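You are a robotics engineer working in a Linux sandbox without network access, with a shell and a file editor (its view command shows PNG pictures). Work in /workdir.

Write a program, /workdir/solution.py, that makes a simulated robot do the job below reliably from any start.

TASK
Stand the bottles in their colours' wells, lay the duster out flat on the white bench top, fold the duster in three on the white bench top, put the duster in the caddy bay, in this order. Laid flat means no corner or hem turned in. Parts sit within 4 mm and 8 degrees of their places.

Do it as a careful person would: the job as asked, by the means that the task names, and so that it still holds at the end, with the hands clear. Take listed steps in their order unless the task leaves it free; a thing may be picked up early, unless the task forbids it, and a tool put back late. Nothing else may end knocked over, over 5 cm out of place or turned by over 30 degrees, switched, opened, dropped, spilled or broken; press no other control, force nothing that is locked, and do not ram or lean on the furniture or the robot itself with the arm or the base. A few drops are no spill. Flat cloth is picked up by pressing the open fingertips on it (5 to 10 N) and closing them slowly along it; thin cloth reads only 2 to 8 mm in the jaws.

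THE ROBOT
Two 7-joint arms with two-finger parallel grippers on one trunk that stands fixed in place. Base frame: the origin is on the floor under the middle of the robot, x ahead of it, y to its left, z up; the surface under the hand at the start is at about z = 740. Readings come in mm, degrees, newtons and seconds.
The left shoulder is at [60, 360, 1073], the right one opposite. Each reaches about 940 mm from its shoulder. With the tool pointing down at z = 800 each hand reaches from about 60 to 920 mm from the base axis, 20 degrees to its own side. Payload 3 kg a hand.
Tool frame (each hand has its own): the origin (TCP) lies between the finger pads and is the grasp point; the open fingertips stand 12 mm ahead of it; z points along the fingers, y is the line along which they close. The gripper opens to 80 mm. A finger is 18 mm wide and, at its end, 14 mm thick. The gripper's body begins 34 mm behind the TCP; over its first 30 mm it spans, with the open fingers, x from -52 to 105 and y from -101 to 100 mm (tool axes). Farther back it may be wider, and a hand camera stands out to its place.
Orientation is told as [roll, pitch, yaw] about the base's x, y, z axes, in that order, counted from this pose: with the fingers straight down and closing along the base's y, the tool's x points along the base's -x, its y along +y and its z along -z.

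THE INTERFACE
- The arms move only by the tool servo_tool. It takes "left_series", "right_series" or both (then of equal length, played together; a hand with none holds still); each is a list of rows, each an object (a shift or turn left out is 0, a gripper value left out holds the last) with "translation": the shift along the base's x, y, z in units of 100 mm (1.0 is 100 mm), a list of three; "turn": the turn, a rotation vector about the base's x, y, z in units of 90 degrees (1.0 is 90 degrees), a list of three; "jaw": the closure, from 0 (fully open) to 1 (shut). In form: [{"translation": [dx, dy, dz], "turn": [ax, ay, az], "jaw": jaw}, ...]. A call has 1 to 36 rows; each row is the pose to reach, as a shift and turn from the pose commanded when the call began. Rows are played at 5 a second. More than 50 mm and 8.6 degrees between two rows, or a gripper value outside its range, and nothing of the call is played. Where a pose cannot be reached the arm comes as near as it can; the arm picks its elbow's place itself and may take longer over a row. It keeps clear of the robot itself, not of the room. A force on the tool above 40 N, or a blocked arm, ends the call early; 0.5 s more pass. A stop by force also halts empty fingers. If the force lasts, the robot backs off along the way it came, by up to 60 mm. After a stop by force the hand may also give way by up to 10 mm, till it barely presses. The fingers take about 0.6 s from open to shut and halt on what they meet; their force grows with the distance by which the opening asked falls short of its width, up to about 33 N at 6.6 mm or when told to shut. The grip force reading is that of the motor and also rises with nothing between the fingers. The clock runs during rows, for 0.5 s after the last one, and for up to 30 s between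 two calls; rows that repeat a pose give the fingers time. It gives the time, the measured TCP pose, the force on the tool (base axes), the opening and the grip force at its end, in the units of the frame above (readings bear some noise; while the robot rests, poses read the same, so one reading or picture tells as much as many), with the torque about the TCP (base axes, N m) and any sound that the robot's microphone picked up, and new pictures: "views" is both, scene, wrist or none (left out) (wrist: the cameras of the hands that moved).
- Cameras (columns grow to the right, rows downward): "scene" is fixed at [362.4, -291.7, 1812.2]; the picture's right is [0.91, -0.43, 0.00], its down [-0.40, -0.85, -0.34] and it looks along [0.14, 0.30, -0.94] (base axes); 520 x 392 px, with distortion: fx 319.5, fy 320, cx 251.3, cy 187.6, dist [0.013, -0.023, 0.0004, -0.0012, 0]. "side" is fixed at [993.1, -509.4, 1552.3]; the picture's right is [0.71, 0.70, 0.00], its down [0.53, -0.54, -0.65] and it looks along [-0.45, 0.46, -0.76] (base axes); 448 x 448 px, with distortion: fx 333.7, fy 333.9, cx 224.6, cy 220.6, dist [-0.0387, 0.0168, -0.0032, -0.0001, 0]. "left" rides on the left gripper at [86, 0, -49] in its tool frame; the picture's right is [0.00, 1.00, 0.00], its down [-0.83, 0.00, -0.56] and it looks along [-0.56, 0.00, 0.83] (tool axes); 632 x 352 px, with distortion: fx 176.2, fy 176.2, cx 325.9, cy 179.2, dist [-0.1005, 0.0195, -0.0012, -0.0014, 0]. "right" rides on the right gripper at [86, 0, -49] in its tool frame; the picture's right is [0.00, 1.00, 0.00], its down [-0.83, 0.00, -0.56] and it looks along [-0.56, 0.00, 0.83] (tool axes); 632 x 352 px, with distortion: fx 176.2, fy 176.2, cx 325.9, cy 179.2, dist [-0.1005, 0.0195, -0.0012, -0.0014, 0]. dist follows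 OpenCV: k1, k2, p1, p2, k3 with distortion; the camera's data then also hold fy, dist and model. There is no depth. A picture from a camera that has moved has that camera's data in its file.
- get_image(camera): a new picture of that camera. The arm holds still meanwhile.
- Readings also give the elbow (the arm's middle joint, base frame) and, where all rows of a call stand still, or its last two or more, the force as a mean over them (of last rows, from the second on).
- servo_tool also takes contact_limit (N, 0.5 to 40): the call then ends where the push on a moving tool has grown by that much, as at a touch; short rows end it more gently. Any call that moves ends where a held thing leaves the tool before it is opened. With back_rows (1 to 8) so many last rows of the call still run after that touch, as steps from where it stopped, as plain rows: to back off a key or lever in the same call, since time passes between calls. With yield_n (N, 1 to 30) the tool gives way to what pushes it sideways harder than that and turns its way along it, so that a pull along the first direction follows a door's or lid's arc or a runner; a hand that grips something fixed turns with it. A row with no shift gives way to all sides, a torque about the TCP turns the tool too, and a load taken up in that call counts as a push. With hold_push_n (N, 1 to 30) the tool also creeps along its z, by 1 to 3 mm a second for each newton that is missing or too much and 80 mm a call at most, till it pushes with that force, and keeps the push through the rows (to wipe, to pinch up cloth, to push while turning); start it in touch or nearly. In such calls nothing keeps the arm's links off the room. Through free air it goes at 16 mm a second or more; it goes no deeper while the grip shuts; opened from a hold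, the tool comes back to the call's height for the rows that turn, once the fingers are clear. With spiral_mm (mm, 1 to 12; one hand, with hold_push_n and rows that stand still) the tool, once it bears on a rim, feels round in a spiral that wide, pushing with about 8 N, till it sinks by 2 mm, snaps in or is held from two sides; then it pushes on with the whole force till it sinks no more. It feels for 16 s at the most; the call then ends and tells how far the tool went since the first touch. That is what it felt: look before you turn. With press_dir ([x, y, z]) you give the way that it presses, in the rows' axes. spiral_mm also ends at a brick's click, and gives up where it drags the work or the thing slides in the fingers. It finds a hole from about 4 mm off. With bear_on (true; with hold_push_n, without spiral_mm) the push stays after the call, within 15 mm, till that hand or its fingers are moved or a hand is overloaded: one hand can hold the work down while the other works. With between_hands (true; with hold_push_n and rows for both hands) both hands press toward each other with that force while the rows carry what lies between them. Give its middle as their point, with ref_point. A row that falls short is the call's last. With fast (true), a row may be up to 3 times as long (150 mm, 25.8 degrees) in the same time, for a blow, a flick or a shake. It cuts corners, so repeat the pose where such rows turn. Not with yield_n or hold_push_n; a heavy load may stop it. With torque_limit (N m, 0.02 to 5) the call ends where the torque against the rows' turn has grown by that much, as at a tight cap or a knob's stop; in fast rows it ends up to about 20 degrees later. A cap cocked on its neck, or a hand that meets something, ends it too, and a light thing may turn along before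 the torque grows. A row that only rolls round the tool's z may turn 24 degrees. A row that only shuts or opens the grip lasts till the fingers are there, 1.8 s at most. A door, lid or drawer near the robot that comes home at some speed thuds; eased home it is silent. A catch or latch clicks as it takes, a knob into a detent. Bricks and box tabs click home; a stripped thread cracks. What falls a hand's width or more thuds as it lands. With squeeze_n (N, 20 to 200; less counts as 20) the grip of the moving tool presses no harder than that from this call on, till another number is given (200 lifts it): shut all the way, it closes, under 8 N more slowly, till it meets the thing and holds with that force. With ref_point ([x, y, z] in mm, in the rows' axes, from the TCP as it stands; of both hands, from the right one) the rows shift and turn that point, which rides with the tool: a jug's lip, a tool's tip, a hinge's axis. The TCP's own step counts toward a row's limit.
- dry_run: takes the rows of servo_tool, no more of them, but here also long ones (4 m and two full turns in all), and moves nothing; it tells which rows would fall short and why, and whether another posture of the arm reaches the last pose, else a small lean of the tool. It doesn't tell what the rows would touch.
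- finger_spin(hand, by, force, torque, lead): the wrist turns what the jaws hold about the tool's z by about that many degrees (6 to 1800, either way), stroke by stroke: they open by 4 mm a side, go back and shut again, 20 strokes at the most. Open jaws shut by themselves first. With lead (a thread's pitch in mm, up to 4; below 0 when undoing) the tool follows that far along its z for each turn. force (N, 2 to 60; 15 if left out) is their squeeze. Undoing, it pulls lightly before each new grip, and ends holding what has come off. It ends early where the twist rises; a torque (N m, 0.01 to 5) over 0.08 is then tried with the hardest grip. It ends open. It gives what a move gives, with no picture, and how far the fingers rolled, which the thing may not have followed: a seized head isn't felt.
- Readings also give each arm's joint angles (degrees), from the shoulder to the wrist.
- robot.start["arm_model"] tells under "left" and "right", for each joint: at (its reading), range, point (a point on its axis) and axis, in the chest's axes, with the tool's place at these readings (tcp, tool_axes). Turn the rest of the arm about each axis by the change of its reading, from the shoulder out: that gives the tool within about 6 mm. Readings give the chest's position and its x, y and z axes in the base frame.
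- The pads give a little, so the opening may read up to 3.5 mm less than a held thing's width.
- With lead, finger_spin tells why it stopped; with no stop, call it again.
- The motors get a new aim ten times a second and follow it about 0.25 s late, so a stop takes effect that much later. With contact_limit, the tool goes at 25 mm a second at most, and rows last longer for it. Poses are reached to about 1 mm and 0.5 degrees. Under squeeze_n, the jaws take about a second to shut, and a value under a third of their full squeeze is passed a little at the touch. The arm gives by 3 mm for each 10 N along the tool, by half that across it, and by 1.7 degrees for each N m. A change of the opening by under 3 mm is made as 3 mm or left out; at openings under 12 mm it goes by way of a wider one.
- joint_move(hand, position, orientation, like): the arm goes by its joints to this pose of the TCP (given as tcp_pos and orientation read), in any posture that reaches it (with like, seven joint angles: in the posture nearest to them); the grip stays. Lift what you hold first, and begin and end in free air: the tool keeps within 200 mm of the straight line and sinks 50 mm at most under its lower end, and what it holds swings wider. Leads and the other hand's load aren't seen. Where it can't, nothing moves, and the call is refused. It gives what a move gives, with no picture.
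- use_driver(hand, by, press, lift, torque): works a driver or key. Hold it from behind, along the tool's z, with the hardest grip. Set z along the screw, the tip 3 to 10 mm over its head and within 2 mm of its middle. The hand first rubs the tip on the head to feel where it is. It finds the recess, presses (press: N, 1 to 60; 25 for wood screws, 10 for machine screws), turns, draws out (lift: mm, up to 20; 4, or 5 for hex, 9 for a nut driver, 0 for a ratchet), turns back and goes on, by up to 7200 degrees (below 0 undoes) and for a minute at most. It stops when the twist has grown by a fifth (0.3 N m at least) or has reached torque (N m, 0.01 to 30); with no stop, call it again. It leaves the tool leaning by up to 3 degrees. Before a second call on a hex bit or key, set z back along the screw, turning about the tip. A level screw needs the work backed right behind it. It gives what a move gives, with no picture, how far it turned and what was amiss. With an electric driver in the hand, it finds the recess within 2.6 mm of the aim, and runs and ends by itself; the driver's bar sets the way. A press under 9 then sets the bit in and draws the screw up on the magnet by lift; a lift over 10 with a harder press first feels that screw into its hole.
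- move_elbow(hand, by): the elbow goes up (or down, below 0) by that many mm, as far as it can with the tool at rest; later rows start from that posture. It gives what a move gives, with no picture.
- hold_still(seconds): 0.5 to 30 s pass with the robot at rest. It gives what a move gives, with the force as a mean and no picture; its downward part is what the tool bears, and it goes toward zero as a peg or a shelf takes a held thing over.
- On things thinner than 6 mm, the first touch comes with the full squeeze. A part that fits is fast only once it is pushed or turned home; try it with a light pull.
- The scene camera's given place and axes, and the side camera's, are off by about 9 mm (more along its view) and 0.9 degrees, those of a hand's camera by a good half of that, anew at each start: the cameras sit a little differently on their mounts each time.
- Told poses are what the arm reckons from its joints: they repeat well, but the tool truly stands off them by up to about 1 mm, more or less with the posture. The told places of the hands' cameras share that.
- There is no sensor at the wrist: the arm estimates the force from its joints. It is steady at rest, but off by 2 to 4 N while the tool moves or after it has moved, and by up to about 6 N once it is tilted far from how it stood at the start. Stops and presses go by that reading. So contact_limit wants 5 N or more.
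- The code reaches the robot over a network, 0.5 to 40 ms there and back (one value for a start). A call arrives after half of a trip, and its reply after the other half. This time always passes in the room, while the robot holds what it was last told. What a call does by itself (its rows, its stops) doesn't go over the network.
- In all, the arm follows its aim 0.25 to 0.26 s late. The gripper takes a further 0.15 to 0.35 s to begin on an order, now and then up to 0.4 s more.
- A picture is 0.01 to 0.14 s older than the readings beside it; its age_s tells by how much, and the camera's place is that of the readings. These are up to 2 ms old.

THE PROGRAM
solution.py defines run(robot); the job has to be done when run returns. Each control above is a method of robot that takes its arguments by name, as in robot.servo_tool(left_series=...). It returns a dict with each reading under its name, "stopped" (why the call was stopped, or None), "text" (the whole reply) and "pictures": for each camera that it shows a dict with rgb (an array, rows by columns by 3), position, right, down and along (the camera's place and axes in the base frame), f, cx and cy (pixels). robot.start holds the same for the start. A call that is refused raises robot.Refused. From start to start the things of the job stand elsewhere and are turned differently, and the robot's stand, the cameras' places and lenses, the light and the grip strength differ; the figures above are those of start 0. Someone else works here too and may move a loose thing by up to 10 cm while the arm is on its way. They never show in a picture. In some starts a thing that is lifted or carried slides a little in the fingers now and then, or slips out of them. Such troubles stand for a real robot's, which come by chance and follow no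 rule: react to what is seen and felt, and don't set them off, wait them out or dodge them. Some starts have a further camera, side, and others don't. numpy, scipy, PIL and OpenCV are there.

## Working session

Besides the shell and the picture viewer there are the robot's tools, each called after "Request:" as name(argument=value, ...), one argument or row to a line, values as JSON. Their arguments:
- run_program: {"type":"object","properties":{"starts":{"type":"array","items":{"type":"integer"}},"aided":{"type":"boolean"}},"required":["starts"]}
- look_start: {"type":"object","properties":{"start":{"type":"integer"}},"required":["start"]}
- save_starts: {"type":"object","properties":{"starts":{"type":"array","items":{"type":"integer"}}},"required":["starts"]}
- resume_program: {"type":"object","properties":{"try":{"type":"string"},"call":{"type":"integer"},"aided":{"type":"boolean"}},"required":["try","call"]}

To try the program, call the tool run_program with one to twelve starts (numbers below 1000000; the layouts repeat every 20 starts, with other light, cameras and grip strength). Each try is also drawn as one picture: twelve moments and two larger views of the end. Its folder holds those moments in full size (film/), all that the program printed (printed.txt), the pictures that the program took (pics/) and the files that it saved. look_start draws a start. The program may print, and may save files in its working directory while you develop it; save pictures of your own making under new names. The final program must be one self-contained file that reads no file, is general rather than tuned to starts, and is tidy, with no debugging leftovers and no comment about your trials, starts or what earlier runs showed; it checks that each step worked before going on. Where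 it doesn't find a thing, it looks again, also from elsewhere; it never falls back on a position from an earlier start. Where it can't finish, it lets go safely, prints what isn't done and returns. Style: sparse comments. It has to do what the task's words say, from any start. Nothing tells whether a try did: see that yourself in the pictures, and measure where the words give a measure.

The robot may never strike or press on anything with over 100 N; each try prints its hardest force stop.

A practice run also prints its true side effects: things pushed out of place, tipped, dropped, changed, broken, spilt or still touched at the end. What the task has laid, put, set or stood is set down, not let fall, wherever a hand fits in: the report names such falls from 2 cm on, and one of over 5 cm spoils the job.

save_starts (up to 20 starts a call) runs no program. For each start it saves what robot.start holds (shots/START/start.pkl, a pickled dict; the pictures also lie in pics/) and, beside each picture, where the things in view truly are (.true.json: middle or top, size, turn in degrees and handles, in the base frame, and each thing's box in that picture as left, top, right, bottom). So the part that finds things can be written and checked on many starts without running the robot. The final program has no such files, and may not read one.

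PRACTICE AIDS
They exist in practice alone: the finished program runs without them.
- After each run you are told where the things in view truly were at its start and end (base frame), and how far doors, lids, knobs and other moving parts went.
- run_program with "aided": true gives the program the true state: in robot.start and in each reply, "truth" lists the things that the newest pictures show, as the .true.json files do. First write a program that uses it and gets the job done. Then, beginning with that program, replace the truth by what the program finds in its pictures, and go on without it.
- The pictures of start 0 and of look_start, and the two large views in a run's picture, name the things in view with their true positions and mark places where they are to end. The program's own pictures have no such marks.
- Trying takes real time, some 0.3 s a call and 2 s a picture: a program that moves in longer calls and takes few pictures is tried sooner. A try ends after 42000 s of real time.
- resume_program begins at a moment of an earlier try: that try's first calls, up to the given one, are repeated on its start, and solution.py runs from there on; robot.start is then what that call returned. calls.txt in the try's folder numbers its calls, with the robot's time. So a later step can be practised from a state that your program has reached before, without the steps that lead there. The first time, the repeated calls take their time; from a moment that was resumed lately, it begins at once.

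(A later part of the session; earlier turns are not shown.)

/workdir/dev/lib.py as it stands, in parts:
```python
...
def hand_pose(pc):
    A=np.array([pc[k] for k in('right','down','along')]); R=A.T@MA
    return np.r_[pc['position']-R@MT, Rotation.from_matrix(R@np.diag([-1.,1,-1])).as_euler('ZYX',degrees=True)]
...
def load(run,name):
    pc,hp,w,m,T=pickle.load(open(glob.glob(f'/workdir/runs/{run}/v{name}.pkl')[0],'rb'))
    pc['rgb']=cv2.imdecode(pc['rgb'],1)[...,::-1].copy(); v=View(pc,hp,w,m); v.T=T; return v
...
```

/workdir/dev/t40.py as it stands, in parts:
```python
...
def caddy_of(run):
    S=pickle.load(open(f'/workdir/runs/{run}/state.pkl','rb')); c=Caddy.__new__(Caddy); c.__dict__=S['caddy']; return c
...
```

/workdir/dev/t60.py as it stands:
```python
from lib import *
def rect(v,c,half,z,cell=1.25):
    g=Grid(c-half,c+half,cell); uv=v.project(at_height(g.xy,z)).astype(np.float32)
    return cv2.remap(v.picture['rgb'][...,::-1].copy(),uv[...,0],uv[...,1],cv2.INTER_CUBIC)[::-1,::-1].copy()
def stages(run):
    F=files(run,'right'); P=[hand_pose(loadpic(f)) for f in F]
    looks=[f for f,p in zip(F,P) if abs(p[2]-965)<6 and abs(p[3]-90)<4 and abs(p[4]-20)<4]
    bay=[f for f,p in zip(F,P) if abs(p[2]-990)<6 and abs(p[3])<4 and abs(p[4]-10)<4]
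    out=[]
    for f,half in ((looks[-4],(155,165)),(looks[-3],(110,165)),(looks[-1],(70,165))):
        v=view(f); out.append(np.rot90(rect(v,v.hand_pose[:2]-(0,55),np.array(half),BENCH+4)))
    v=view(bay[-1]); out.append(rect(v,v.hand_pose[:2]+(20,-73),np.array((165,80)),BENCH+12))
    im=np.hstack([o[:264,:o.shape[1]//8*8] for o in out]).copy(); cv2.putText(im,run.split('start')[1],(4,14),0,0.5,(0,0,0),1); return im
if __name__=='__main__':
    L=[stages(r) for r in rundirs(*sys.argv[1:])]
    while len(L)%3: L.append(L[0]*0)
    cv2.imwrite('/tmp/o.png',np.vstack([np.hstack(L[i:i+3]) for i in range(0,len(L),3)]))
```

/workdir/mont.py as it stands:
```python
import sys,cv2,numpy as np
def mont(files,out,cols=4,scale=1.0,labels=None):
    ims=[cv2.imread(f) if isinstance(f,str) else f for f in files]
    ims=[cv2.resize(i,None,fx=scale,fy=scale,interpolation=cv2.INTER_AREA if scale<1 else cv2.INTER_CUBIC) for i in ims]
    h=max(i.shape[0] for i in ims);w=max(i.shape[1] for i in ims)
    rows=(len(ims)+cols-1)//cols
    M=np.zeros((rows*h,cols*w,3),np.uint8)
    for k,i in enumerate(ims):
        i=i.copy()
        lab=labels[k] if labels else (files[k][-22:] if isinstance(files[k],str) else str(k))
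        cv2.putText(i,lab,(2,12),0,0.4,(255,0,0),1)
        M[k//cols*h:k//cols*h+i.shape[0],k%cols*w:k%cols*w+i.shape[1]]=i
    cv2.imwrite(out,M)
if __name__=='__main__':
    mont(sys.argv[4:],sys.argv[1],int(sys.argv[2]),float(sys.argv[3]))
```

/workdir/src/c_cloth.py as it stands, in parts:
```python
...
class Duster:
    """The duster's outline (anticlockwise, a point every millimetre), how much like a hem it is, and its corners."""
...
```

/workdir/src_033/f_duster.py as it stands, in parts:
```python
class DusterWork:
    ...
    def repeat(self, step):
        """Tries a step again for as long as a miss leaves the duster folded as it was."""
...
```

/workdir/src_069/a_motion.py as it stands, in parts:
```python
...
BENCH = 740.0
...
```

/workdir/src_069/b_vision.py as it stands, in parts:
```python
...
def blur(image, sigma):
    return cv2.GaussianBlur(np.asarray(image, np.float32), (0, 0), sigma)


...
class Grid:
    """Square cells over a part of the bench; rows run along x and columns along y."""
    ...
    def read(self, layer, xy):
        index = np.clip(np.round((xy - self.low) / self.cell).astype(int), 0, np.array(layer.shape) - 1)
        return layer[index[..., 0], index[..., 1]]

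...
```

Request:
run_program(
  starts=[240,241,242,243,244,248,251,253],
  aided=true,
)

```text
start 240: the program ran to its end; ended at 634 s after 253 calls; force stops 0; side effects: none; picture: runs/072_start240/film.png
truly, at the start (base frame, mm): glass cleaner bottle middle [425.0, 234.0, 818.0], turned 104.0 degrees; bath cleaner bottle middle [735.0, 175.0, 818.0], turned -13.0 degrees; wood polish bottle middle [765.0, 369.0, 818.0], turned 138.0 degrees; air freshener bottle middle [607.0, 210.0, 818.0], turned 55.0 degrees; duster middle [498.0, 61.0, 756.0], its own corners [[530.0, 73.0, 742.0], [598.0, -12.0, 742.0], [473.0, -46.0, 751.0], [394.0, 107.0, 746.0]], 44% lying open; white bench top top [745.0, -100.0, 740.0], turned -90.0 degrees; caddy bay top [575.0, -363.0, 744.0], turned -90.0 degrees; caddy middle [575.0, -400.0, 767.0], turned -90.0 degrees
truly, at the end (base frame, mm): glass cleaner bottle middle [690.0, -473.0, 822.0], turned 101.0 degrees; bath cleaner bottle middle [613.0, -474.0, 822.0], turned -9.0 degrees; wood polish bottle middle [536.0, -474.0, 822.0], turned 135.0 degrees; air freshener bottle middle [458.0, -474.0, 822.0], turned 56.0 degrees; duster middle [577.0, -362.0, 751.0], its own corners [[445.0, -386.0, 759.0], [449.0, -330.0, 764.0], [710.0, -343.0, 765.0], [706.0, -394.0, 752.0]], 35% lying open; white bench top top [745.0, -100.0, 740.0], turned -90.0 degrees; caddy bay top [575.0, -363.0, 744.0], turned -90.0 degrees; caddy middle [575.0, -400.0, 767.0], turned -90.0 degrees
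seated 100 [544.   0.]; L102 215x187 o=0.47/0.44 c3 k214 b0 z50; FLIP <-72> L118 277x225 o=0.90/0.88 c4 k248 b1 z25; SAME <-2> L131 274x247 o=0.99/0.98 c4 k0 b1 z20; SMOOTH L147 275x250 o=1.01/1.0 c4 k0 b0 z13; FORCED TURN SAME <-88> True L164 268x251 o=1.00/0.98 c4 k0 b0 z16; TURN SAME <-93> L179 272x246 o=0.99/0.97 c4 k0 b0 z15; SMOOTH L197 274x251 o=1.02/1.0 c4 k0 b0 z12; FOLD <-1> L210 276x163 o=0.67/0.66 c4 k258 b0 z23; flap 72 FOLD <-1> L222 285x89 o=0.37/0.36 c4 k517 b0 z33; flap 59 STOW L226 285x89 o=0.37/0.36 c4 k524 b0 z33; diff 0.072 BAY [-7. 14.] [-10.  13.] 267x95 a5 0.34; flap 60 BAY [5. 2.] [3. 2.] 269x94 a179 0.35; flap 59 real 1142

start 241: the program ran to its end; ended at 987 s after 406 calls; force stops 0; side effects: none; picture: runs/072_start241/film.png
truly, at the start (base frame, mm): glass cleaner bottle middle [575.0, 196.0, 818.0], turned 151.0 degrees; bath cleaner bottle middle [477.0, 352.0, 818.0], turned 158.0 degrees; wood polish bottle middle [572.0, 358.0, 818.0], turned 162.0 degrees; air freshener bottle middle [667.0, 337.0, 818.0], turned 178.0 degrees; duster middle [403.0, 172.0, 755.0], its own corners [[428.0, 177.0, 742.0], [496.0, 93.0, 742.0], [377.0, 68.0, 742.0], [307.0, 194.0, 745.0]], 44% lying open; white bench top top [645.0, 0.0, 740.0], turned -90.0 degrees; caddy bay top [475.0, -263.0, 744.0], turned -90.0 degrees; caddy middle [475.0, -300.0, 767.0], turned -90.0 degrees; caddy leaflet middle [865.0, 61.0, 873.0], turned -100.0 degrees
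truly, at the end (base frame, mm): glass cleaner bottle middle [592.0, -374.0, 822.0], turned 153.0 degrees; bath cleaner bottle middle [514.0, -374.0, 822.0], turned 153.0 degrees; wood polish bottle middle [437.0, -374.0, 822.0], turned 162.0 degrees; air freshener bottle middle [359.0, -376.0, 822.0], turned 114.0 degrees; duster middle [476.0, -262.0, 755.0], its own corners [[606.0, -289.0, 755.0], [596.0, -232.0, 789.0], [345.0, -218.0, 770.0], [357.0, -276.0, 764.0]], 34% lying open; white bench top top [645.0, 0.0, 740.0], turned -90.0 degrees; caddy bay top [475.0, -263.0, 744.0], turned -90.0 degrees; caddy middle [475.0, -301.0, 767.0], turned -90.0 degrees
SLIP@97 !shift@97 seated 151 [480. 100.]; L153 204x182 o=0.46/0.44 c3 k249 b0 z48; FLIP DRAG L169 266x209 o=0.70/0.68 c4 k251 b1 z35; FLIP <-94> L184 274x224 o=0.89/0.88 c4 k264 b1 z29; SAME <0> L198 272x244 o=0.98/0.97 c4 k41 b0 z21; SMOOTH L216 268x253 o=0.94/0.93 c4 k0 b1 z12; SMOOTH L233 272x250 o=1.01/1.0 c4 k0 b0 z12; FORCED TURN SAME <-86> SLIP@244 !carry@245 L252 271x246 o=0.73/0.71 c4 k326 b1 z28; FLIP DRAG L265 263x244 o=0.77/0.76 c4 k243 b1 z27; FLIP FLIP FLIP <34> L280 242x219 o=0.59/0.59 c5 k298 b1 z33; SAME <-30> L294 267x241 o=0.91/0.89 c4 k54 b0 z25; SAME <1> L308 270x244 o=0.96/0.96 c4 k67 b0 z24; SMOOTH L325 279x241 o=0.94/0.94 c4 k0 b2 z8; SMOOTH L343 270x249 o=1.00/1.0 c4 k0 b0 z10; FOLD <-2> L356 276x173 o=0.69/0.68 c4 k264 b0 z27; flap 64 FOLD <-5> L368 286x86 o=0.34/0.34 c4 k270 b0 z33; flap 64 STOW L372 286x86 o=0.34/0.34 c4 k268 b0 z33; diff 0.080 BAY [  2. -13.] [  2. -14.] 274x89 a169 0.34; flap 73 BAY [ 1. -4.] [ 1. -4.] 273x90 a177 0.34; flap 71 BAY [0. 1.] [1. 1.] 273x89 a179 0.34; flap 71 real 1605

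start 242: the program ran to its end; ended at 678 s after 265 calls; force stops 0; side effects: none; picture: runs/072_start242/film.png
truly, at the start (base frame, mm): glass cleaner bottle middle [462.0, 288.0, 818.0], turned -7.0 degrees; bath cleaner bottle middle [542.0, 171.0, 818.0], turned -104.0 degrees; wood polish bottle middle [417.0, 384.0, 818.0], turned 104.0 degrees; air freshener bottle middle [557.0, 301.0, 818.0], turned -166.0 degrees; duster middle [400.0, 155.0, 755.0], its own corners [[434.0, 161.0, 742.0], [492.0, 69.0, 742.0], [352.0, 41.0, 750.0], [299.0, 214.0, 749.0]], 48% lying open; white bench top top [595.0, -50.0, 740.0], turned -90.0 degrees; caddy bay top [425.0, -313.0, 744.0], turned -90.0 degrees; caddy leaflet middle [729.0, 11.0, 873.0], turned -87.0 degrees; caddy middle [425.0, -350.0, 767.0], turned -90.0 degrees
truly, at the end (base frame, mm): glass cleaner bottle middle [542.0, -424.0, 822.0], turned -8.0 degrees; bath cleaner bottle middle [464.0, -423.0, 822.0], turned -104.0 degrees; wood polish bottle middle [386.0, -424.0, 822.0], turned 104.0 degrees; air freshener bottle middle [309.0, -423.0, 822.0], turned -166.0 degrees; duster middle [429.0, -310.0, 752.0], its own corners [[298.0, -330.0, 759.0], [303.0, -274.0, 769.0], [560.0, -279.0, 767.0], [558.0, -326.0, 760.0]], 35% lying open; white bench top top [595.0, -50.0, 740.0], turned -90.0 degrees; caddy bay top [425.0, -312.0, 744.0], turned -90.0 degrees; caddy middle [425.0, -350.0, 767.0], turned -90.0 degrees
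seated 89 [412.  48.]; L91 207x205 o=0.50/0.48 c3 k231 b1 z50; FLIP <-79> L107 277x225 o=0.90/0.89 c4 k263 b0 z27; SAME <-2> L120 276x244 o=0.99/0.98 c4 k0 b0 z19; SMOOTH L139 279x248 o=0.98/0.98 c4 k0 b0 z13; SMOOTH L154 273x250 o=1.01/1.0 c4 k0 b0 z12; FORCED TURN SAME <-89> True L171 268x251 o=0.99/0.99 c4 k1 b1 z14; TURN SAME <-92> L186 270x250 o=1.00/0.98 c4 k0 b0 z12; SMOOTH L203 275x249 o=0.99/0.98 c4 k0 b0 z8; FOLD <0> L216 279x171 o=0.69/0.67 c4 k265 b0 z26; flap 60 FOLD <-1> L227 282x92 o=0.37/0.37 c4 k524 b0 z33; flap 66 STOW L231 281x92 o=0.37/0.37 c4 k526 b0 z33; diff 0.066 BAY [-8. 20.] [-10.  20.] 266x87 a10 0.34; flap 63 BAY [6. 6.] [4. 6.] 269x90 a3 0.36; flap 64 BAY [6. 3.] [4. 2.] 268x90 a1 0.35; flap 64 real 1193

start 243: the program ran to its end; ended at 921 s after 352 calls; force stops 0; side effects: none; picture: runs/072_start243/film.png
truly, at the start (base frame, mm): glass cleaner bottle middle [556.0, 366.0, 818.0], turned 119.0 degrees; bath cleaner bottle middle [463.0, 292.0, 818.0], turned 82.0 degrees; wood polish bottle middle [276.0, 349.0, 818.0], turned 154.0 degrees; air freshener bottle middle [640.0, 155.0, 818.0], turned -7.0 degrees; duster middle [385.0, 106.0, 755.0], its own corners [[400.0, 152.0, 742.0], [493.0, 65.0, 742.0], [396.0, -5.0, 759.0], [280.0, 101.0, 750.0]], 41% lying open; white bench top top [595.0, -100.0, 740.0], turned -90.0 degrees; caddy bay top [425.0, -363.0, 744.0], turned -90.0 degrees; caddy leaflet middle [768.0, -122.0, 873.0], turned -101.0 degrees; caddy middle [425.0, -400.0, 767.0], turned -90.0 degrees
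truly, at the end (base frame, mm): glass cleaner bottle middle [540.0, -473.0, 822.0], turned 117.0 degrees; bath cleaner bottle middle [464.0, -473.0, 822.0], turned 81.0 degrees; wood polish bottle middle [386.0, -472.0, 822.0], turned 154.0 degrees; air freshener bottle middle [308.0, -473.0, 822.0], turned -8.0 degrees; duster middle [424.0, -362.0, 751.0], its own corners [[561.0, -338.0, 762.0], [552.0, -389.0, 764.0], [290.0, -384.0, 758.0], [297.0, -330.0, 762.0]], 35% lying open; white bench top top [595.0, -100.0, 740.0], turned -90.0 degrees; caddy bay top [425.0, -363.0, 744.0], turned -90.0 degrees; caddy middle [425.0, -400.0, 767.0], turned -90.0 degrees
seated 100 [444.   8.]; L103 200x186 o=0.43/0.41 c3 k204 b0 z47; FLIP DRAG L116 261x210 o=0.64/0.61 c3 k204 b0 z46; FLIP <-85> L132 277x221 o=0.88/0.85 c4 k257 b0 z29; SAME <-1> L145 276x247 o=1.00/0.99 c4 k0 b1 z17; SMOOTH L162 283x246 o=0.96/0.95 c4 k0 b0 z12; SMOOTH L180 275x249 o=1.01/1.0 c4 k0 b0 z11; SAME <-89> L196 264x251 o=0.99/0.97 c4 k176 b0 z13; TURN SAME <-89> L210 270x246 o=0.99/0.99 c4 k0 b0 z11; SMOOTH L228 273x250 o=1.01/1.0 c4 k0 b0 z11; FORCED TURN SAME <-89> True L245 269x251 o=1.00/0.99 c4 k0 b0 z12; TURN SAME <-94> L260 268x246 o=0.98/0.98 c4 k38 b0 z12; SMOOTH L280 275x248 o=0.98/0.98 c4 k0 b0 z8; SMOOTH L297 272x250 o=1.00/1.0 c4 k0 b0 z8; FOLD <-1> L311 276x165 o=0.67/0.67 c4 k261 b0 z28; flap 68 FOLD <-0> L322 284x89 o=0.37/0.36 c4 k492 b0 z30; flap 58 STOW L326 283x89 o=0.37/0.36 c4 k506 b0 z30; diff 0.039 BAY [-13.  12.] [-15.  10.] 274x92 a5 0.35; flap 60 BAY [2. 3.] [-1.  1.] 275x91 a0 0.35; flap 59 real 1582

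start 244: the program ran to its end; ended at 642 s after 270 calls; force stops 0; side effects: none; picture: runs/072_start244/film.png
truly, at the start (base frame, mm): glass cleaner bottle middle [560.0, 253.0, 818.0], turned 144.0 degrees; bath cleaner bottle middle [679.0, 150.0, 818.0], turned -29.0 degrees; wood polish bottle middle [772.0, 218.0, 818.0], turned 73.0 degrees; air freshener bottle middle [655.0, 430.0, 818.0], turned 36.0 degrees; duster middle [534.0, 66.0, 754.0], its own corners [[572.0, 70.0, 742.0], [622.0, -21.0, 742.0], [483.0, -46.0, 744.0], [437.0, 151.0, 742.0]], 49% lying open; white bench top top [745.0, -100.0, 740.0], turned -90.0 degrees; caddy bay top [575.0, -363.0, 744.0], turned -90.0 degrees; caddy middle [575.0, -400.0, 767.0], turned -90.0 degrees
truly, at the end (base frame, mm): glass cleaner bottle middle [692.0, -473.0, 822.0], turned 145.0 degrees; bath cleaner bottle middle [614.0, -473.0, 822.0], turned -25.0 degrees; wood polish bottle middle [537.0, -474.0, 822.0], turned 73.0 degrees; air freshener bottle middle [458.0, -474.0, 822.0], turned 37.0 degrees; duster middle [576.0, -364.0, 751.0], its own corners [[703.0, -340.0, 765.0], [707.0, -389.0, 765.0], [446.0, -394.0, 753.0], [443.0, -358.0, 762.0]], 37% lying open; white bench top top [745.0, -100.0, 740.0], turned -90.0 degrees; caddy bay top [575.0, -363.0, 744.0], turned -90.0 degrees; caddy middle [575.0, -400.0, 767.0], turned -90.0 degrees
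seated 112 [544.   4.]; L114 217x210 o=0.50/0.49 c3 k87 b1 z47; FLIP FLIP <12> SLIP@123 !carry@123 L128 221x214 o=0.52/0.51 c3 k110 b1 z47; FLIP <8> L141 251x229 o=0.82/0.8 c4 k189 b1 z28; SAME <4> L154 269x248 o=0.97/0.97 c4 k0 b0 z13; TURN SAME <84> L167 272x247 o=0.99/0.99 c4 k49 b0 z13; SMOOTH L182 275x251 o=1.01/1.0 c4 k0 b0 z13; FORCED TURN SAME <-88> SLIP@191 !carry@191 L199 266x251 o=0.99/0.98 c4 k0 b0 z12; SMOOTH L215 275x250 o=0.99/0.99 c4 k0 b0 z12; FOLD <1> L229 277x161 o=0.65/0.65 c4 k265 b0 z28; flap 75 FOLD <3> L240 284x98 o=0.39/0.37 c4 k517 b0 z33; flap 55 STOW L244 284x98 o=0.39/0.37 c4 k511 b0 z33; diff 0.052 BAY [-13.  13.] [-11.  10.] 269x97 a2 0.38; flap 50 BAY [0. 3.] [ 1. -1.] 270x98 a0 0.37; flap 50 real 1121

start 248: the program ran to its end; ended at 781 s after 318 calls; force stops 0; side effects: none; picture: runs/072_start248/film.png
truly, at the start (base frame, mm): glass cleaner bottle middle [546.0, 293.0, 818.0], turned -12.0 degrees; bath cleaner bottle middle [801.0, 349.0, 818.0], turned -156.0 degrees; wood polish bottle middle [567.0, 383.0, 818.0], turned 20.0 degrees; air freshener bottle middle [678.0, 252.0, 818.0], turned 51.0 degrees; duster middle [573.0, 108.0, 755.0], its own corners [[589.0, 142.0, 742.0], [671.0, 48.0, 742.0], [567.0, -18.0, 742.0], [459.0, 121.0, 748.0]], 44% lying open; white bench top top [795.0, -100.0, 740.0], turned -90.0 degrees; caddy bay top [625.0, -363.0, 744.0], turned -90.0 degrees; caddy middle [625.0, -400.0, 767.0], turned -90.0 degrees
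truly, at the end (base frame, mm): glass cleaner bottle middle [740.0, -475.0, 822.0], turned -9.0 degrees; bath cleaner bottle middle [663.0, -474.0, 822.0], turned -153.0 degrees; wood polish bottle middle [586.0, -473.0, 822.0], turned 113.0 degrees; air freshener bottle middle [509.0, -474.0, 822.0], turned 45.0 degrees; duster middle [624.0, -361.0, 751.0], its own corners [[755.0, -314.0, 761.0], [754.0, -382.0, 753.0], [493.0, -382.0, 758.0], [502.0, -313.0, 759.0]], 36% lying open; white bench top top [795.0, -100.0, 740.0], turned -90.0 degrees; caddy bay top [625.0, -363.0, 744.0], turned -90.0 degrees; caddy middle [625.0, -400.0, 767.0], turned -90.0 degrees
SLIP@75 !shift@75 seated 156 [592.   0.]; L158 198x198 o=0.45/0.44 c3 k267 b0 z48; FLIP DRAG L171 263x216 o=0.70/0.68 c4 k230 b1 z47; FLIP <85> L184 273x233 o=0.90/0.89 c4 k85 b0 z24; SAME <1> L197 272x245 o=0.99/0.99 c4 k0 b1 z17; SMOOTH L214 272x250 o=1.01/1.0 c4 k0 b0 z9; FORCED TURN SAME <91> True L231 267x250 o=0.99/0.99 c4 k0 b0 z11; TURN SAME <86> L244 271x246 o=0.99/0.99 c4 k0 b0 z13; SMOOTH L262 274x250 o=1.01/1.0 c4 k0 b0 z10; FOLD <2> L275 276x176 o=0.72/0.71 c4 k244 b0 z26; flap 57 FOLD <3> L286 280x88 o=0.36/0.36 c4 k261 b0 z30; flap 71 STOW L290 281x88 o=0.36/0.36 c4 k260 b0 z30; diff 0.037 BAY [0. 7.] [-2.  6.] 270x98 a2 0.37; flap 80 BAY [2. 3.] [-1.  2.] 271x97 a0 0.36; flap 80 real 1247

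start 251: the program ran to its end; ended at 1363 s after 516 calls; force stops 0; side effects: none; picture: runs/072_start251/film.png
truly, at the start (base frame, mm): glass cleaner bottle middle [327.0, 363.0, 818.0], turned -76.0 degrees; bath cleaner bottle middle [502.0, 230.0, 818.0], turned 71.0 degrees; wood polish bottle middle [531.0, 332.0, 818.0], turned -161.0 degrees; air freshener bottle middle [447.0, 352.0, 818.0], turned -42.0 degrees; duster middle [334.0, 175.0, 754.0], its own corners [[362.0, 176.0, 742.0], [434.0, 99.0, 742.0], [267.0, 57.0, 742.0], [236.0, 226.0, 749.0]], 48% lying open; white bench top top [595.0, 0.0, 740.0], turned -90.0 degrees; caddy bay top [425.0, -263.0, 744.0], turned -90.0 degrees; caddy leaflet middle [757.0, -30.0, 873.0], turned -102.0 degrees; caddy middle [425.0, -300.0, 767.0], turned -90.0 degrees
truly, at the end (base frame, mm): glass cleaner bottle middle [541.0, -373.0, 822.0], turned -76.0 degrees; bath cleaner bottle middle [464.0, -374.0, 822.0], turned 71.0 degrees; wood polish bottle middle [387.0, -373.0, 822.0], turned -160.0 degrees; air freshener bottle middle [310.0, -374.0, 822.0], turned -45.0 degrees; duster middle [424.0, -263.0, 751.0], its own corners [[558.0, -292.0, 757.0], [555.0, -241.0, 775.0], [296.0, -222.0, 764.0], [303.0, -283.0, 763.0]], 34% lying open; white bench top top [595.0, 0.0, 740.0], turned -90.0 degrees; caddy bay top [425.0, -263.0, 744.0], turned -90.0 degrees; caddy middle [425.0, -300.0, 767.0], turned -90.0 degrees
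SLIP@88 !shift@88 seated 116 [444. 100.]; L118 219x201 o=0.50/0.48 c3 k269 b1 z47; FLIP <-76> L133 274x226 o=0.90/0.91 c4 k255 b1 z20; SAME <-1> L146 272x246 o=0.99/0.97 c4 k0 b0 z19; SMOOTH L161 279x248 o=0.97/0.96 c4 k0 b0 z12; SMOOTH L177 273x250 o=1.01/1.0 c4 k0 b0 z11; SAME SAME SAME <-86> L193 268x250 o=0.99/0.98 c4 k0 b0 z15; TURN SAME <-89> L209 269x247 o=0.98/0.96 c4 k0 b0 z17; SMOOTH L225 273x250 o=1.00/0.98 c4 k0 b0 z10; FORCED TURN SAME <-89> True L242 269x249 o=1.00/1.0 c4 k0 b0 z12; TURN SAME <-91> L257 269x247 o=1.00/0.99 c4 k41 b0 z11; SMOOTH L273 276x248 o=0.98/0.98 c4 k0 b0 z9; SMOOTH L288 274x249 o=1.00/1.0 c4 k0 b0 z9; FOLD <0> L302 278x163 o=0.66/0.67 c4 k254 b0 z30; flap 8 !advance@302 L303 278x163 o=0.66/0.67 c4 k252 b1 z30; SAME <1> L316 277x237 o=0.93/0.93 c4 k71 b1 z25; SMOOTH L331 278x246 o=0.98/0.97 c4 k0 b0 z9; SMOOTH L347 276x247 o=0.98/0.97 c4 k0 b0 z9; FOLD <-2> L362 280x161 o=0.66/0.66 c4 k264 b1 z31; flap 10 !advance@362 L363 280x161 o=0.66/0.66 c4 k262 b1 z31; SAME <0> L376 278x236 o=0.93/0.93 c4 k0 b2 z25; SMOOTH L392 273x247 o=1.00/0.99 c4 k0 b0 z9; FOLD <0> L405 277x161 o=0.65/0.65 c4 k259 b0 z29; flap 11 !advance@405 L406 277x161 o=0.65/0.65 c4 k259 b0 z29; SAME <2> L419 285x226 o=0.92/0.91 c4 k209 b0 z26; FLIP <-1> L432 273x234 o=0.87/0.86 c4 k243 b0 z24; SAME <-2> L445 272x245 o=0.98/0.98 c4 k0 b0 z22; SMOOTH L462 275x250 o=1.00/1.0 c4 k0 b0 z12; FOLD <-2> L476 277x174 o=0.69/0.68 c4 k259 b0 z27; flap 61 FOLD <-5> L487 286x93 o=0.37/0.37 c4 k528 b0 z32; flap 64 STOW L491 287x93 o=0.37/0.37 c4 k528 b0 z32; diff 0.086 BAY [-5. -8.] [-7. -9.] 272x88 a176 0.35; flap 69 BAY [-1. -2.] [-2. -1.] 271x88 a180 0.34; flap 69 real 2472

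start 253: the program ran to its end; ended at 856 s after 364 calls; force stops 2, the hardest at 53 N; side effects: none; picture: runs/072_start253/film.png
truly, at the start (base frame, mm): glass cleaner bottle middle [394.0, 397.0, 818.0], turned 15.0 degrees; bath cleaner bottle middle [486.0, 406.0, 818.0], turned 85.0 degrees; wood polish bottle middle [738.0, 207.0, 818.0], turned -18.0 degrees; air freshener bottle middle [596.0, 270.0, 818.0], turned -74.0 degrees; duster middle [362.0, 47.0, 755.0], its own corners [[392.0, 46.0, 743.0], [452.0, -39.0, 744.0], [336.0, -47.0, 742.0], [262.0, 98.0, 751.0]], 44% lying open; white bench top top [595.0, -100.0, 740.0], turned -90.0 degrees; caddy bay top [425.0, -363.0, 744.0], turned -90.0 degrees; caddy leaflet middle [738.0, -209.0, 873.0], turned -82.0 degrees; caddy middle [425.0, -400.0, 767.0], turned -90.0 degrees
truly, at the end (base frame, mm): glass cleaner bottle middle [539.0, -475.0, 822.0], turned 10.0 degrees; bath cleaner bottle middle [463.0, -474.0, 822.0], turned 171.0 degrees; wood polish bottle middle [386.0, -474.0, 822.0], turned -27.0 degrees; air freshener bottle middle [309.0, -476.0, 822.0], turned -76.0 degrees; duster middle [427.0, -362.0, 751.0], its own corners [[295.0, -388.0, 757.0], [305.0, -320.0, 768.0], [561.0, -328.0, 762.0], [558.0, -386.0, 754.0]], 34% lying open; white bench top top [595.0, -100.0, 740.0], turned -90.0 degrees; caddy bay top [425.0, -363.0, 744.0], turned -90.0 degrees; caddy middle [425.0, -401.0, 767.0], turned -90.0 degrees
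SLIP@78 !shift@78 SLIP@111 !shift@111 seated 192 [400.   8.]; L194 218x181 o=0.47/0.44 c3 k229 b0 z49; FLIP DRAG L204 249x208 o=0.60/0.58 c3 k207 b1 z47; FLIP <-92> L219 267x242 o=0.88/0.85 c4 k204 b1 z28; SAME <-4> L232 271x246 o=0.98/0.98 c4 k0 b0 z17; SMOOTH L251 277x249 o=1.00/0.98 c4 k0 b0 z14; FORCED TURN SAME <-90> True L268 270x254 o=1.00/0.98 c4 k0 b0 z13; TURN SAME <-90> L282 271x247 o=1.00/0.98 c4 k0 b0 z11; SMOOTH L300 273x249 o=1.01/0.99 c4 k0 b0 z8; FOLD <0> L314 279x166 o=0.67/0.64 c4 k263 b0 z21; flap 67 FOLD <0> L326 288x84 o=0.34/0.33 c4 k450 b0 z35; flap 64 STOW L330 288x84 o=0.34/0.33 c4 k428 b0 z35; diff 0.091 BAY [-14.   6.] [-15.   7.] 270x90 a0 0.35; flap 73 BAY [1. 1.] [1. 2.] 272x89 a180 0.34; flap 72 BAY [4. 1.] [3. 2.] 271x89 a180 0.34; flap 72 real 1369
```

```bash
cd /workdir; grep -n -i "force" runs/072_start253/log.txt | cut -c1-260; grep -n -A12 "^ *#180 " runs/072_start243/log.txt | cut -c1-330; grep -n -A10 "^ *#177 " runs/072_start251/log.txt | cut -c1-330; cd dev; cat > t83.py <<'EOF'
from lib import *
from t40 import caddy_of
from t60 import rect
L=[]
for a in sys.argv[1:]:
    run,n=a.split(':'); v=load(run,n); d=Duster([v],v.hand_pose[:2]-(0,55),caddy_of(run))
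    im=rect(v,d.middle,165,BENCH+3,1.0)[:330,:330]; h=d.grid.read(blur(d.hem_map,1.5),Grid(d.middle-165,d.middle+165,1.0).xy)[::-1,::-1][:330,:330]
    L.append(np.vstack([im,np.repeat((h*255).astype(np.uint8)[...,None],3,2)]))
cv2.imwrite('/tmp/o.png',np.hstack(L))
EOF
python t83.py 072_start251:{302r,362r,405r,476r,487r}
```

```text
47:      #18 t=40.6 l12 [523.8 163.9 873.8][ 0.  0. -0.] F[ 0.  1. -2.] w=26.7 q3=9  stopped in row 8 (left hand): the force on the tool changed by as much as was asked; the commanded pose now li 
82:    #30 t=69.9 r29 [ 308.7 -474.6  878.3][-0.  8. -0.] F[ 0. -2. -2.] w=26.7 q3=-11  stopped in row 27 (right hand): the force on the tool changed by as much as was asked; the commanded pose now  
111:      #43 t=86.8 l12 [368.  268.  873.8][ 0.  0. -0.] F[ 0. -1. -2.] w=26.7 q3=5  stopped in row 6 (left hand): the force on the tool passed its limit at 40 N (the readings are from after the  
147:    #56 t=116.9 r30 [ 540.6 -474.3  878.1][-0.  0.  0.] F[-1. -0. -2.] w=26.4 q3=18  stopped in row 27 (right hand): the force on the tool changed by as much as was asked; the commanded pose now  
175:      #68 t=133.7 l12 [392.  256.2 873.8][-0. -0.  0.] F[-1. -0. -1.] w=26.4 q3=2  stopped in row 8 (left hand): the force on the tool changed by as much as was asked; the commanded pose now li 
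250:        #101 t=216.9 r19 [ 359.4 -152.   779.3][-180.   -3.    0.] F[-2. -1. -2.] w=44.1 q3=2  stopped in row 12 (right hand): the force on the tool changed by as much as was asked; the commanded pose now  
307:      #131 t=290.6 r12 [ 292.1 -148.6  878.5][ -1. -55.   0.] F[ 0. -2. -1.] w=26.4 q3=-56  stopped in row 4 (right hand): the force on the tool changed by as much as was asked; the commanded pose now l 
312:    #136 t=297.0  stopped (right hand): the force on the tool passed its limit at 53 N (the readings are from after the stop); t 
349:    #149 t=326.2 r30 [ 463.4 -474.2  877.9][ 0. -0.  0.] F[-1.  0. -0.] w=26.4 q3=-5  stopped in row 27 (right hand): the force on the tool changed by as much as was asked; the commanded pose now  
377:      #162 t=345.9 l12 [572.3 115.8 873.8][ 0.  0. -0.] F[ 0. -1. -2.] w=26.7 q3=10  stopped in row 8 (left hand): the force on the tool changed by as much as was asked; the commanded pose now li 
403:      #173 t=366.9 r10 [ 390.2 -228.5  887.7][ -1.   6. -12.] F[-1. -2.  0.] w=26.7 q3=28  stopped in row 5 (right hand): the force on the tool changed by as much as was asked; the commanded pose now l 
429:    #183 t=385.6 r29 [ 386.2 -474.7  878. ][0. 0. 0.] F[-1. -2. -0.] w=26.4 q3=-6  stopped in row 26 (right hand): the force on the tool changed by as much as was asked; the commanded pose now  
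483:    #213 t=452.4 l21 [ 580.4  105.9 1019.8][-90.   0.   0.] F[ 0. -3.  0.] w=4.2 q3=65 r21 [ 579.8  -90.4 1019.6][90.  0. -0.] F[-0.  1. -1.] w=4.8 q3=32  stopped in row 9 (left hand): the force on the tool changed by as much as was asked; the commanded po
505:    #227 t=494.6 l5 [ 220.3  123.7 1020.7][-90.  -0.   0.] F[-0. -5.  0.] w=3.3 q3=16 r5 [ 220.  -107.6 1021. ][90. -0.  0.] F[-1.  2. -0.] w=4.2 q3=37  stopped in row 5 (left hand): the force on the tool changed by as much as was asked; the commanded pose
554:    #263 t=586.7 l10 [ 220.7  118.  1020.9][-90.  -0.   0.] F[ 0. -4.  0.] w=3.9 q3=31 r10 [ 219.3 -102.3 1020.2][90. -0. -0.] F[-1.  2.  0.] w=2.4 q3=37  stopped in row 6 (left hand): the force on the tool changed by as much as was asked; the commanded po
374:    #180 t=441.8 r11 [457.8  51.8 964.5][90. 20.  0.] F[-0. -2. -2.] w=79.9 q3=37   
375-       TRUE duster [469.0, -19.0, 743.0]  [[588.0, 117.0, 742.0], [344.0, 111.0, 751.0], [351.0, -156.0, 744.0], [593.0, -148.0, 751.0]] 1.0 751.0
376-  look -> <D mid[468.7 -17.4] 275x249 ax92 open=1.009 nc=4 hem=1.00>
377-  #181 dry {}
378-  spread[768,1015,[15,3,30.00],False]
379-    #182 dry {}
380-    take[{left:[768,1,[ 573.9  100.   754.  -180.     0.     0. ]],right:[1015,-1,[353.1  97.  754.   -4.2   0.    0. ]]},[15,3,30.00]]
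381-      #183 t=448.4 l22 [561.5 129.7 909. ][-165.   -0.    0.] F[-0.  3. -0.] w=30.0 q3=-104 r22 [361.4  94.2 900. ][ 4.  2. -0.] F[ 1. -2.  1.] w=30.0 q3=30   
382-      #184 t=450.1 l6 [574.3 100.1 824.6][-180.    0.   -0.] F[-1.  1.  0.] w=30.0 q3=-115 r6 [353.2  96.8 824.6][-4. -0.  0.] F[ 2. -3.  0.] w=30.0 q3=25   
383-      pinch[{left:[ 571.9  100.1  754.  -180.     0.     0. ],right:[353.1  97.  754.   -4.2   0.    0. ]}]
384-        #185 t=452.1 l6 [571.9 100.3 761.7][-180.    0.    0.] F[-1.  1. -0.] w=30.0 q3=-122 r6 [353.   96.3 761.6][-4.  0. -0.] F[ 2. -3. -0.] w=30.0 q3=19   
385-        #186 t=453.9 l6 [572.   99.7 755.5][-180.    0.    0.] F[-0.  2.  7.] w=30.0 q3=-122 r6 [353.3  97.3 755. ][-4.  0. -0.] F[ 1. -3.  7.] w=30.0 q3=18   
386-        #187 t=459.4 l1 [571.7  99.2 755.6][180.   0.   0.] F[-1.  1.  6.] w=4.4 q3=-122 r1 [353.3  98.  755.3][-4.  0.  0.] F[ 1. -1.  9.] w=4.4 q3=18   
385:    #177 t=433.5 r10 [460.6 147.2 964.9][90. 20.  0.] F[ 0. -0. -1.] w=79.6 q3=31   
386-       TRUE duster [464.0, 91.0, 743.0]  [[577.0, 235.0, 742.0], [333.0, 215.0, 751.0], [350.0, -52.0, 744.0], [594.0, -31.0, 750.0]] 1.0 751.0
387-  look -> <D mid[464.1  92.1] 273x250 ax94 open=1.008 nc=4 hem=1.00>
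388-  #178 dry {}
389-  spread[516,783,[15,3,30.00],False]
390-  spread -> False
391-  spread[269,516,[15,3,30.00],False]
392-  spread -> False
393-  spread[783,1031,[15,3,30.00],False]
394-    #179 dry {}
395-    take[{left:[783,1,[ 566.2  218.1  754.  -171.6    0.     0. ]],right:[1031,-1,[343.6 201.1 754.    0.    0.    0. ]]},[15,3,30.00]]
```

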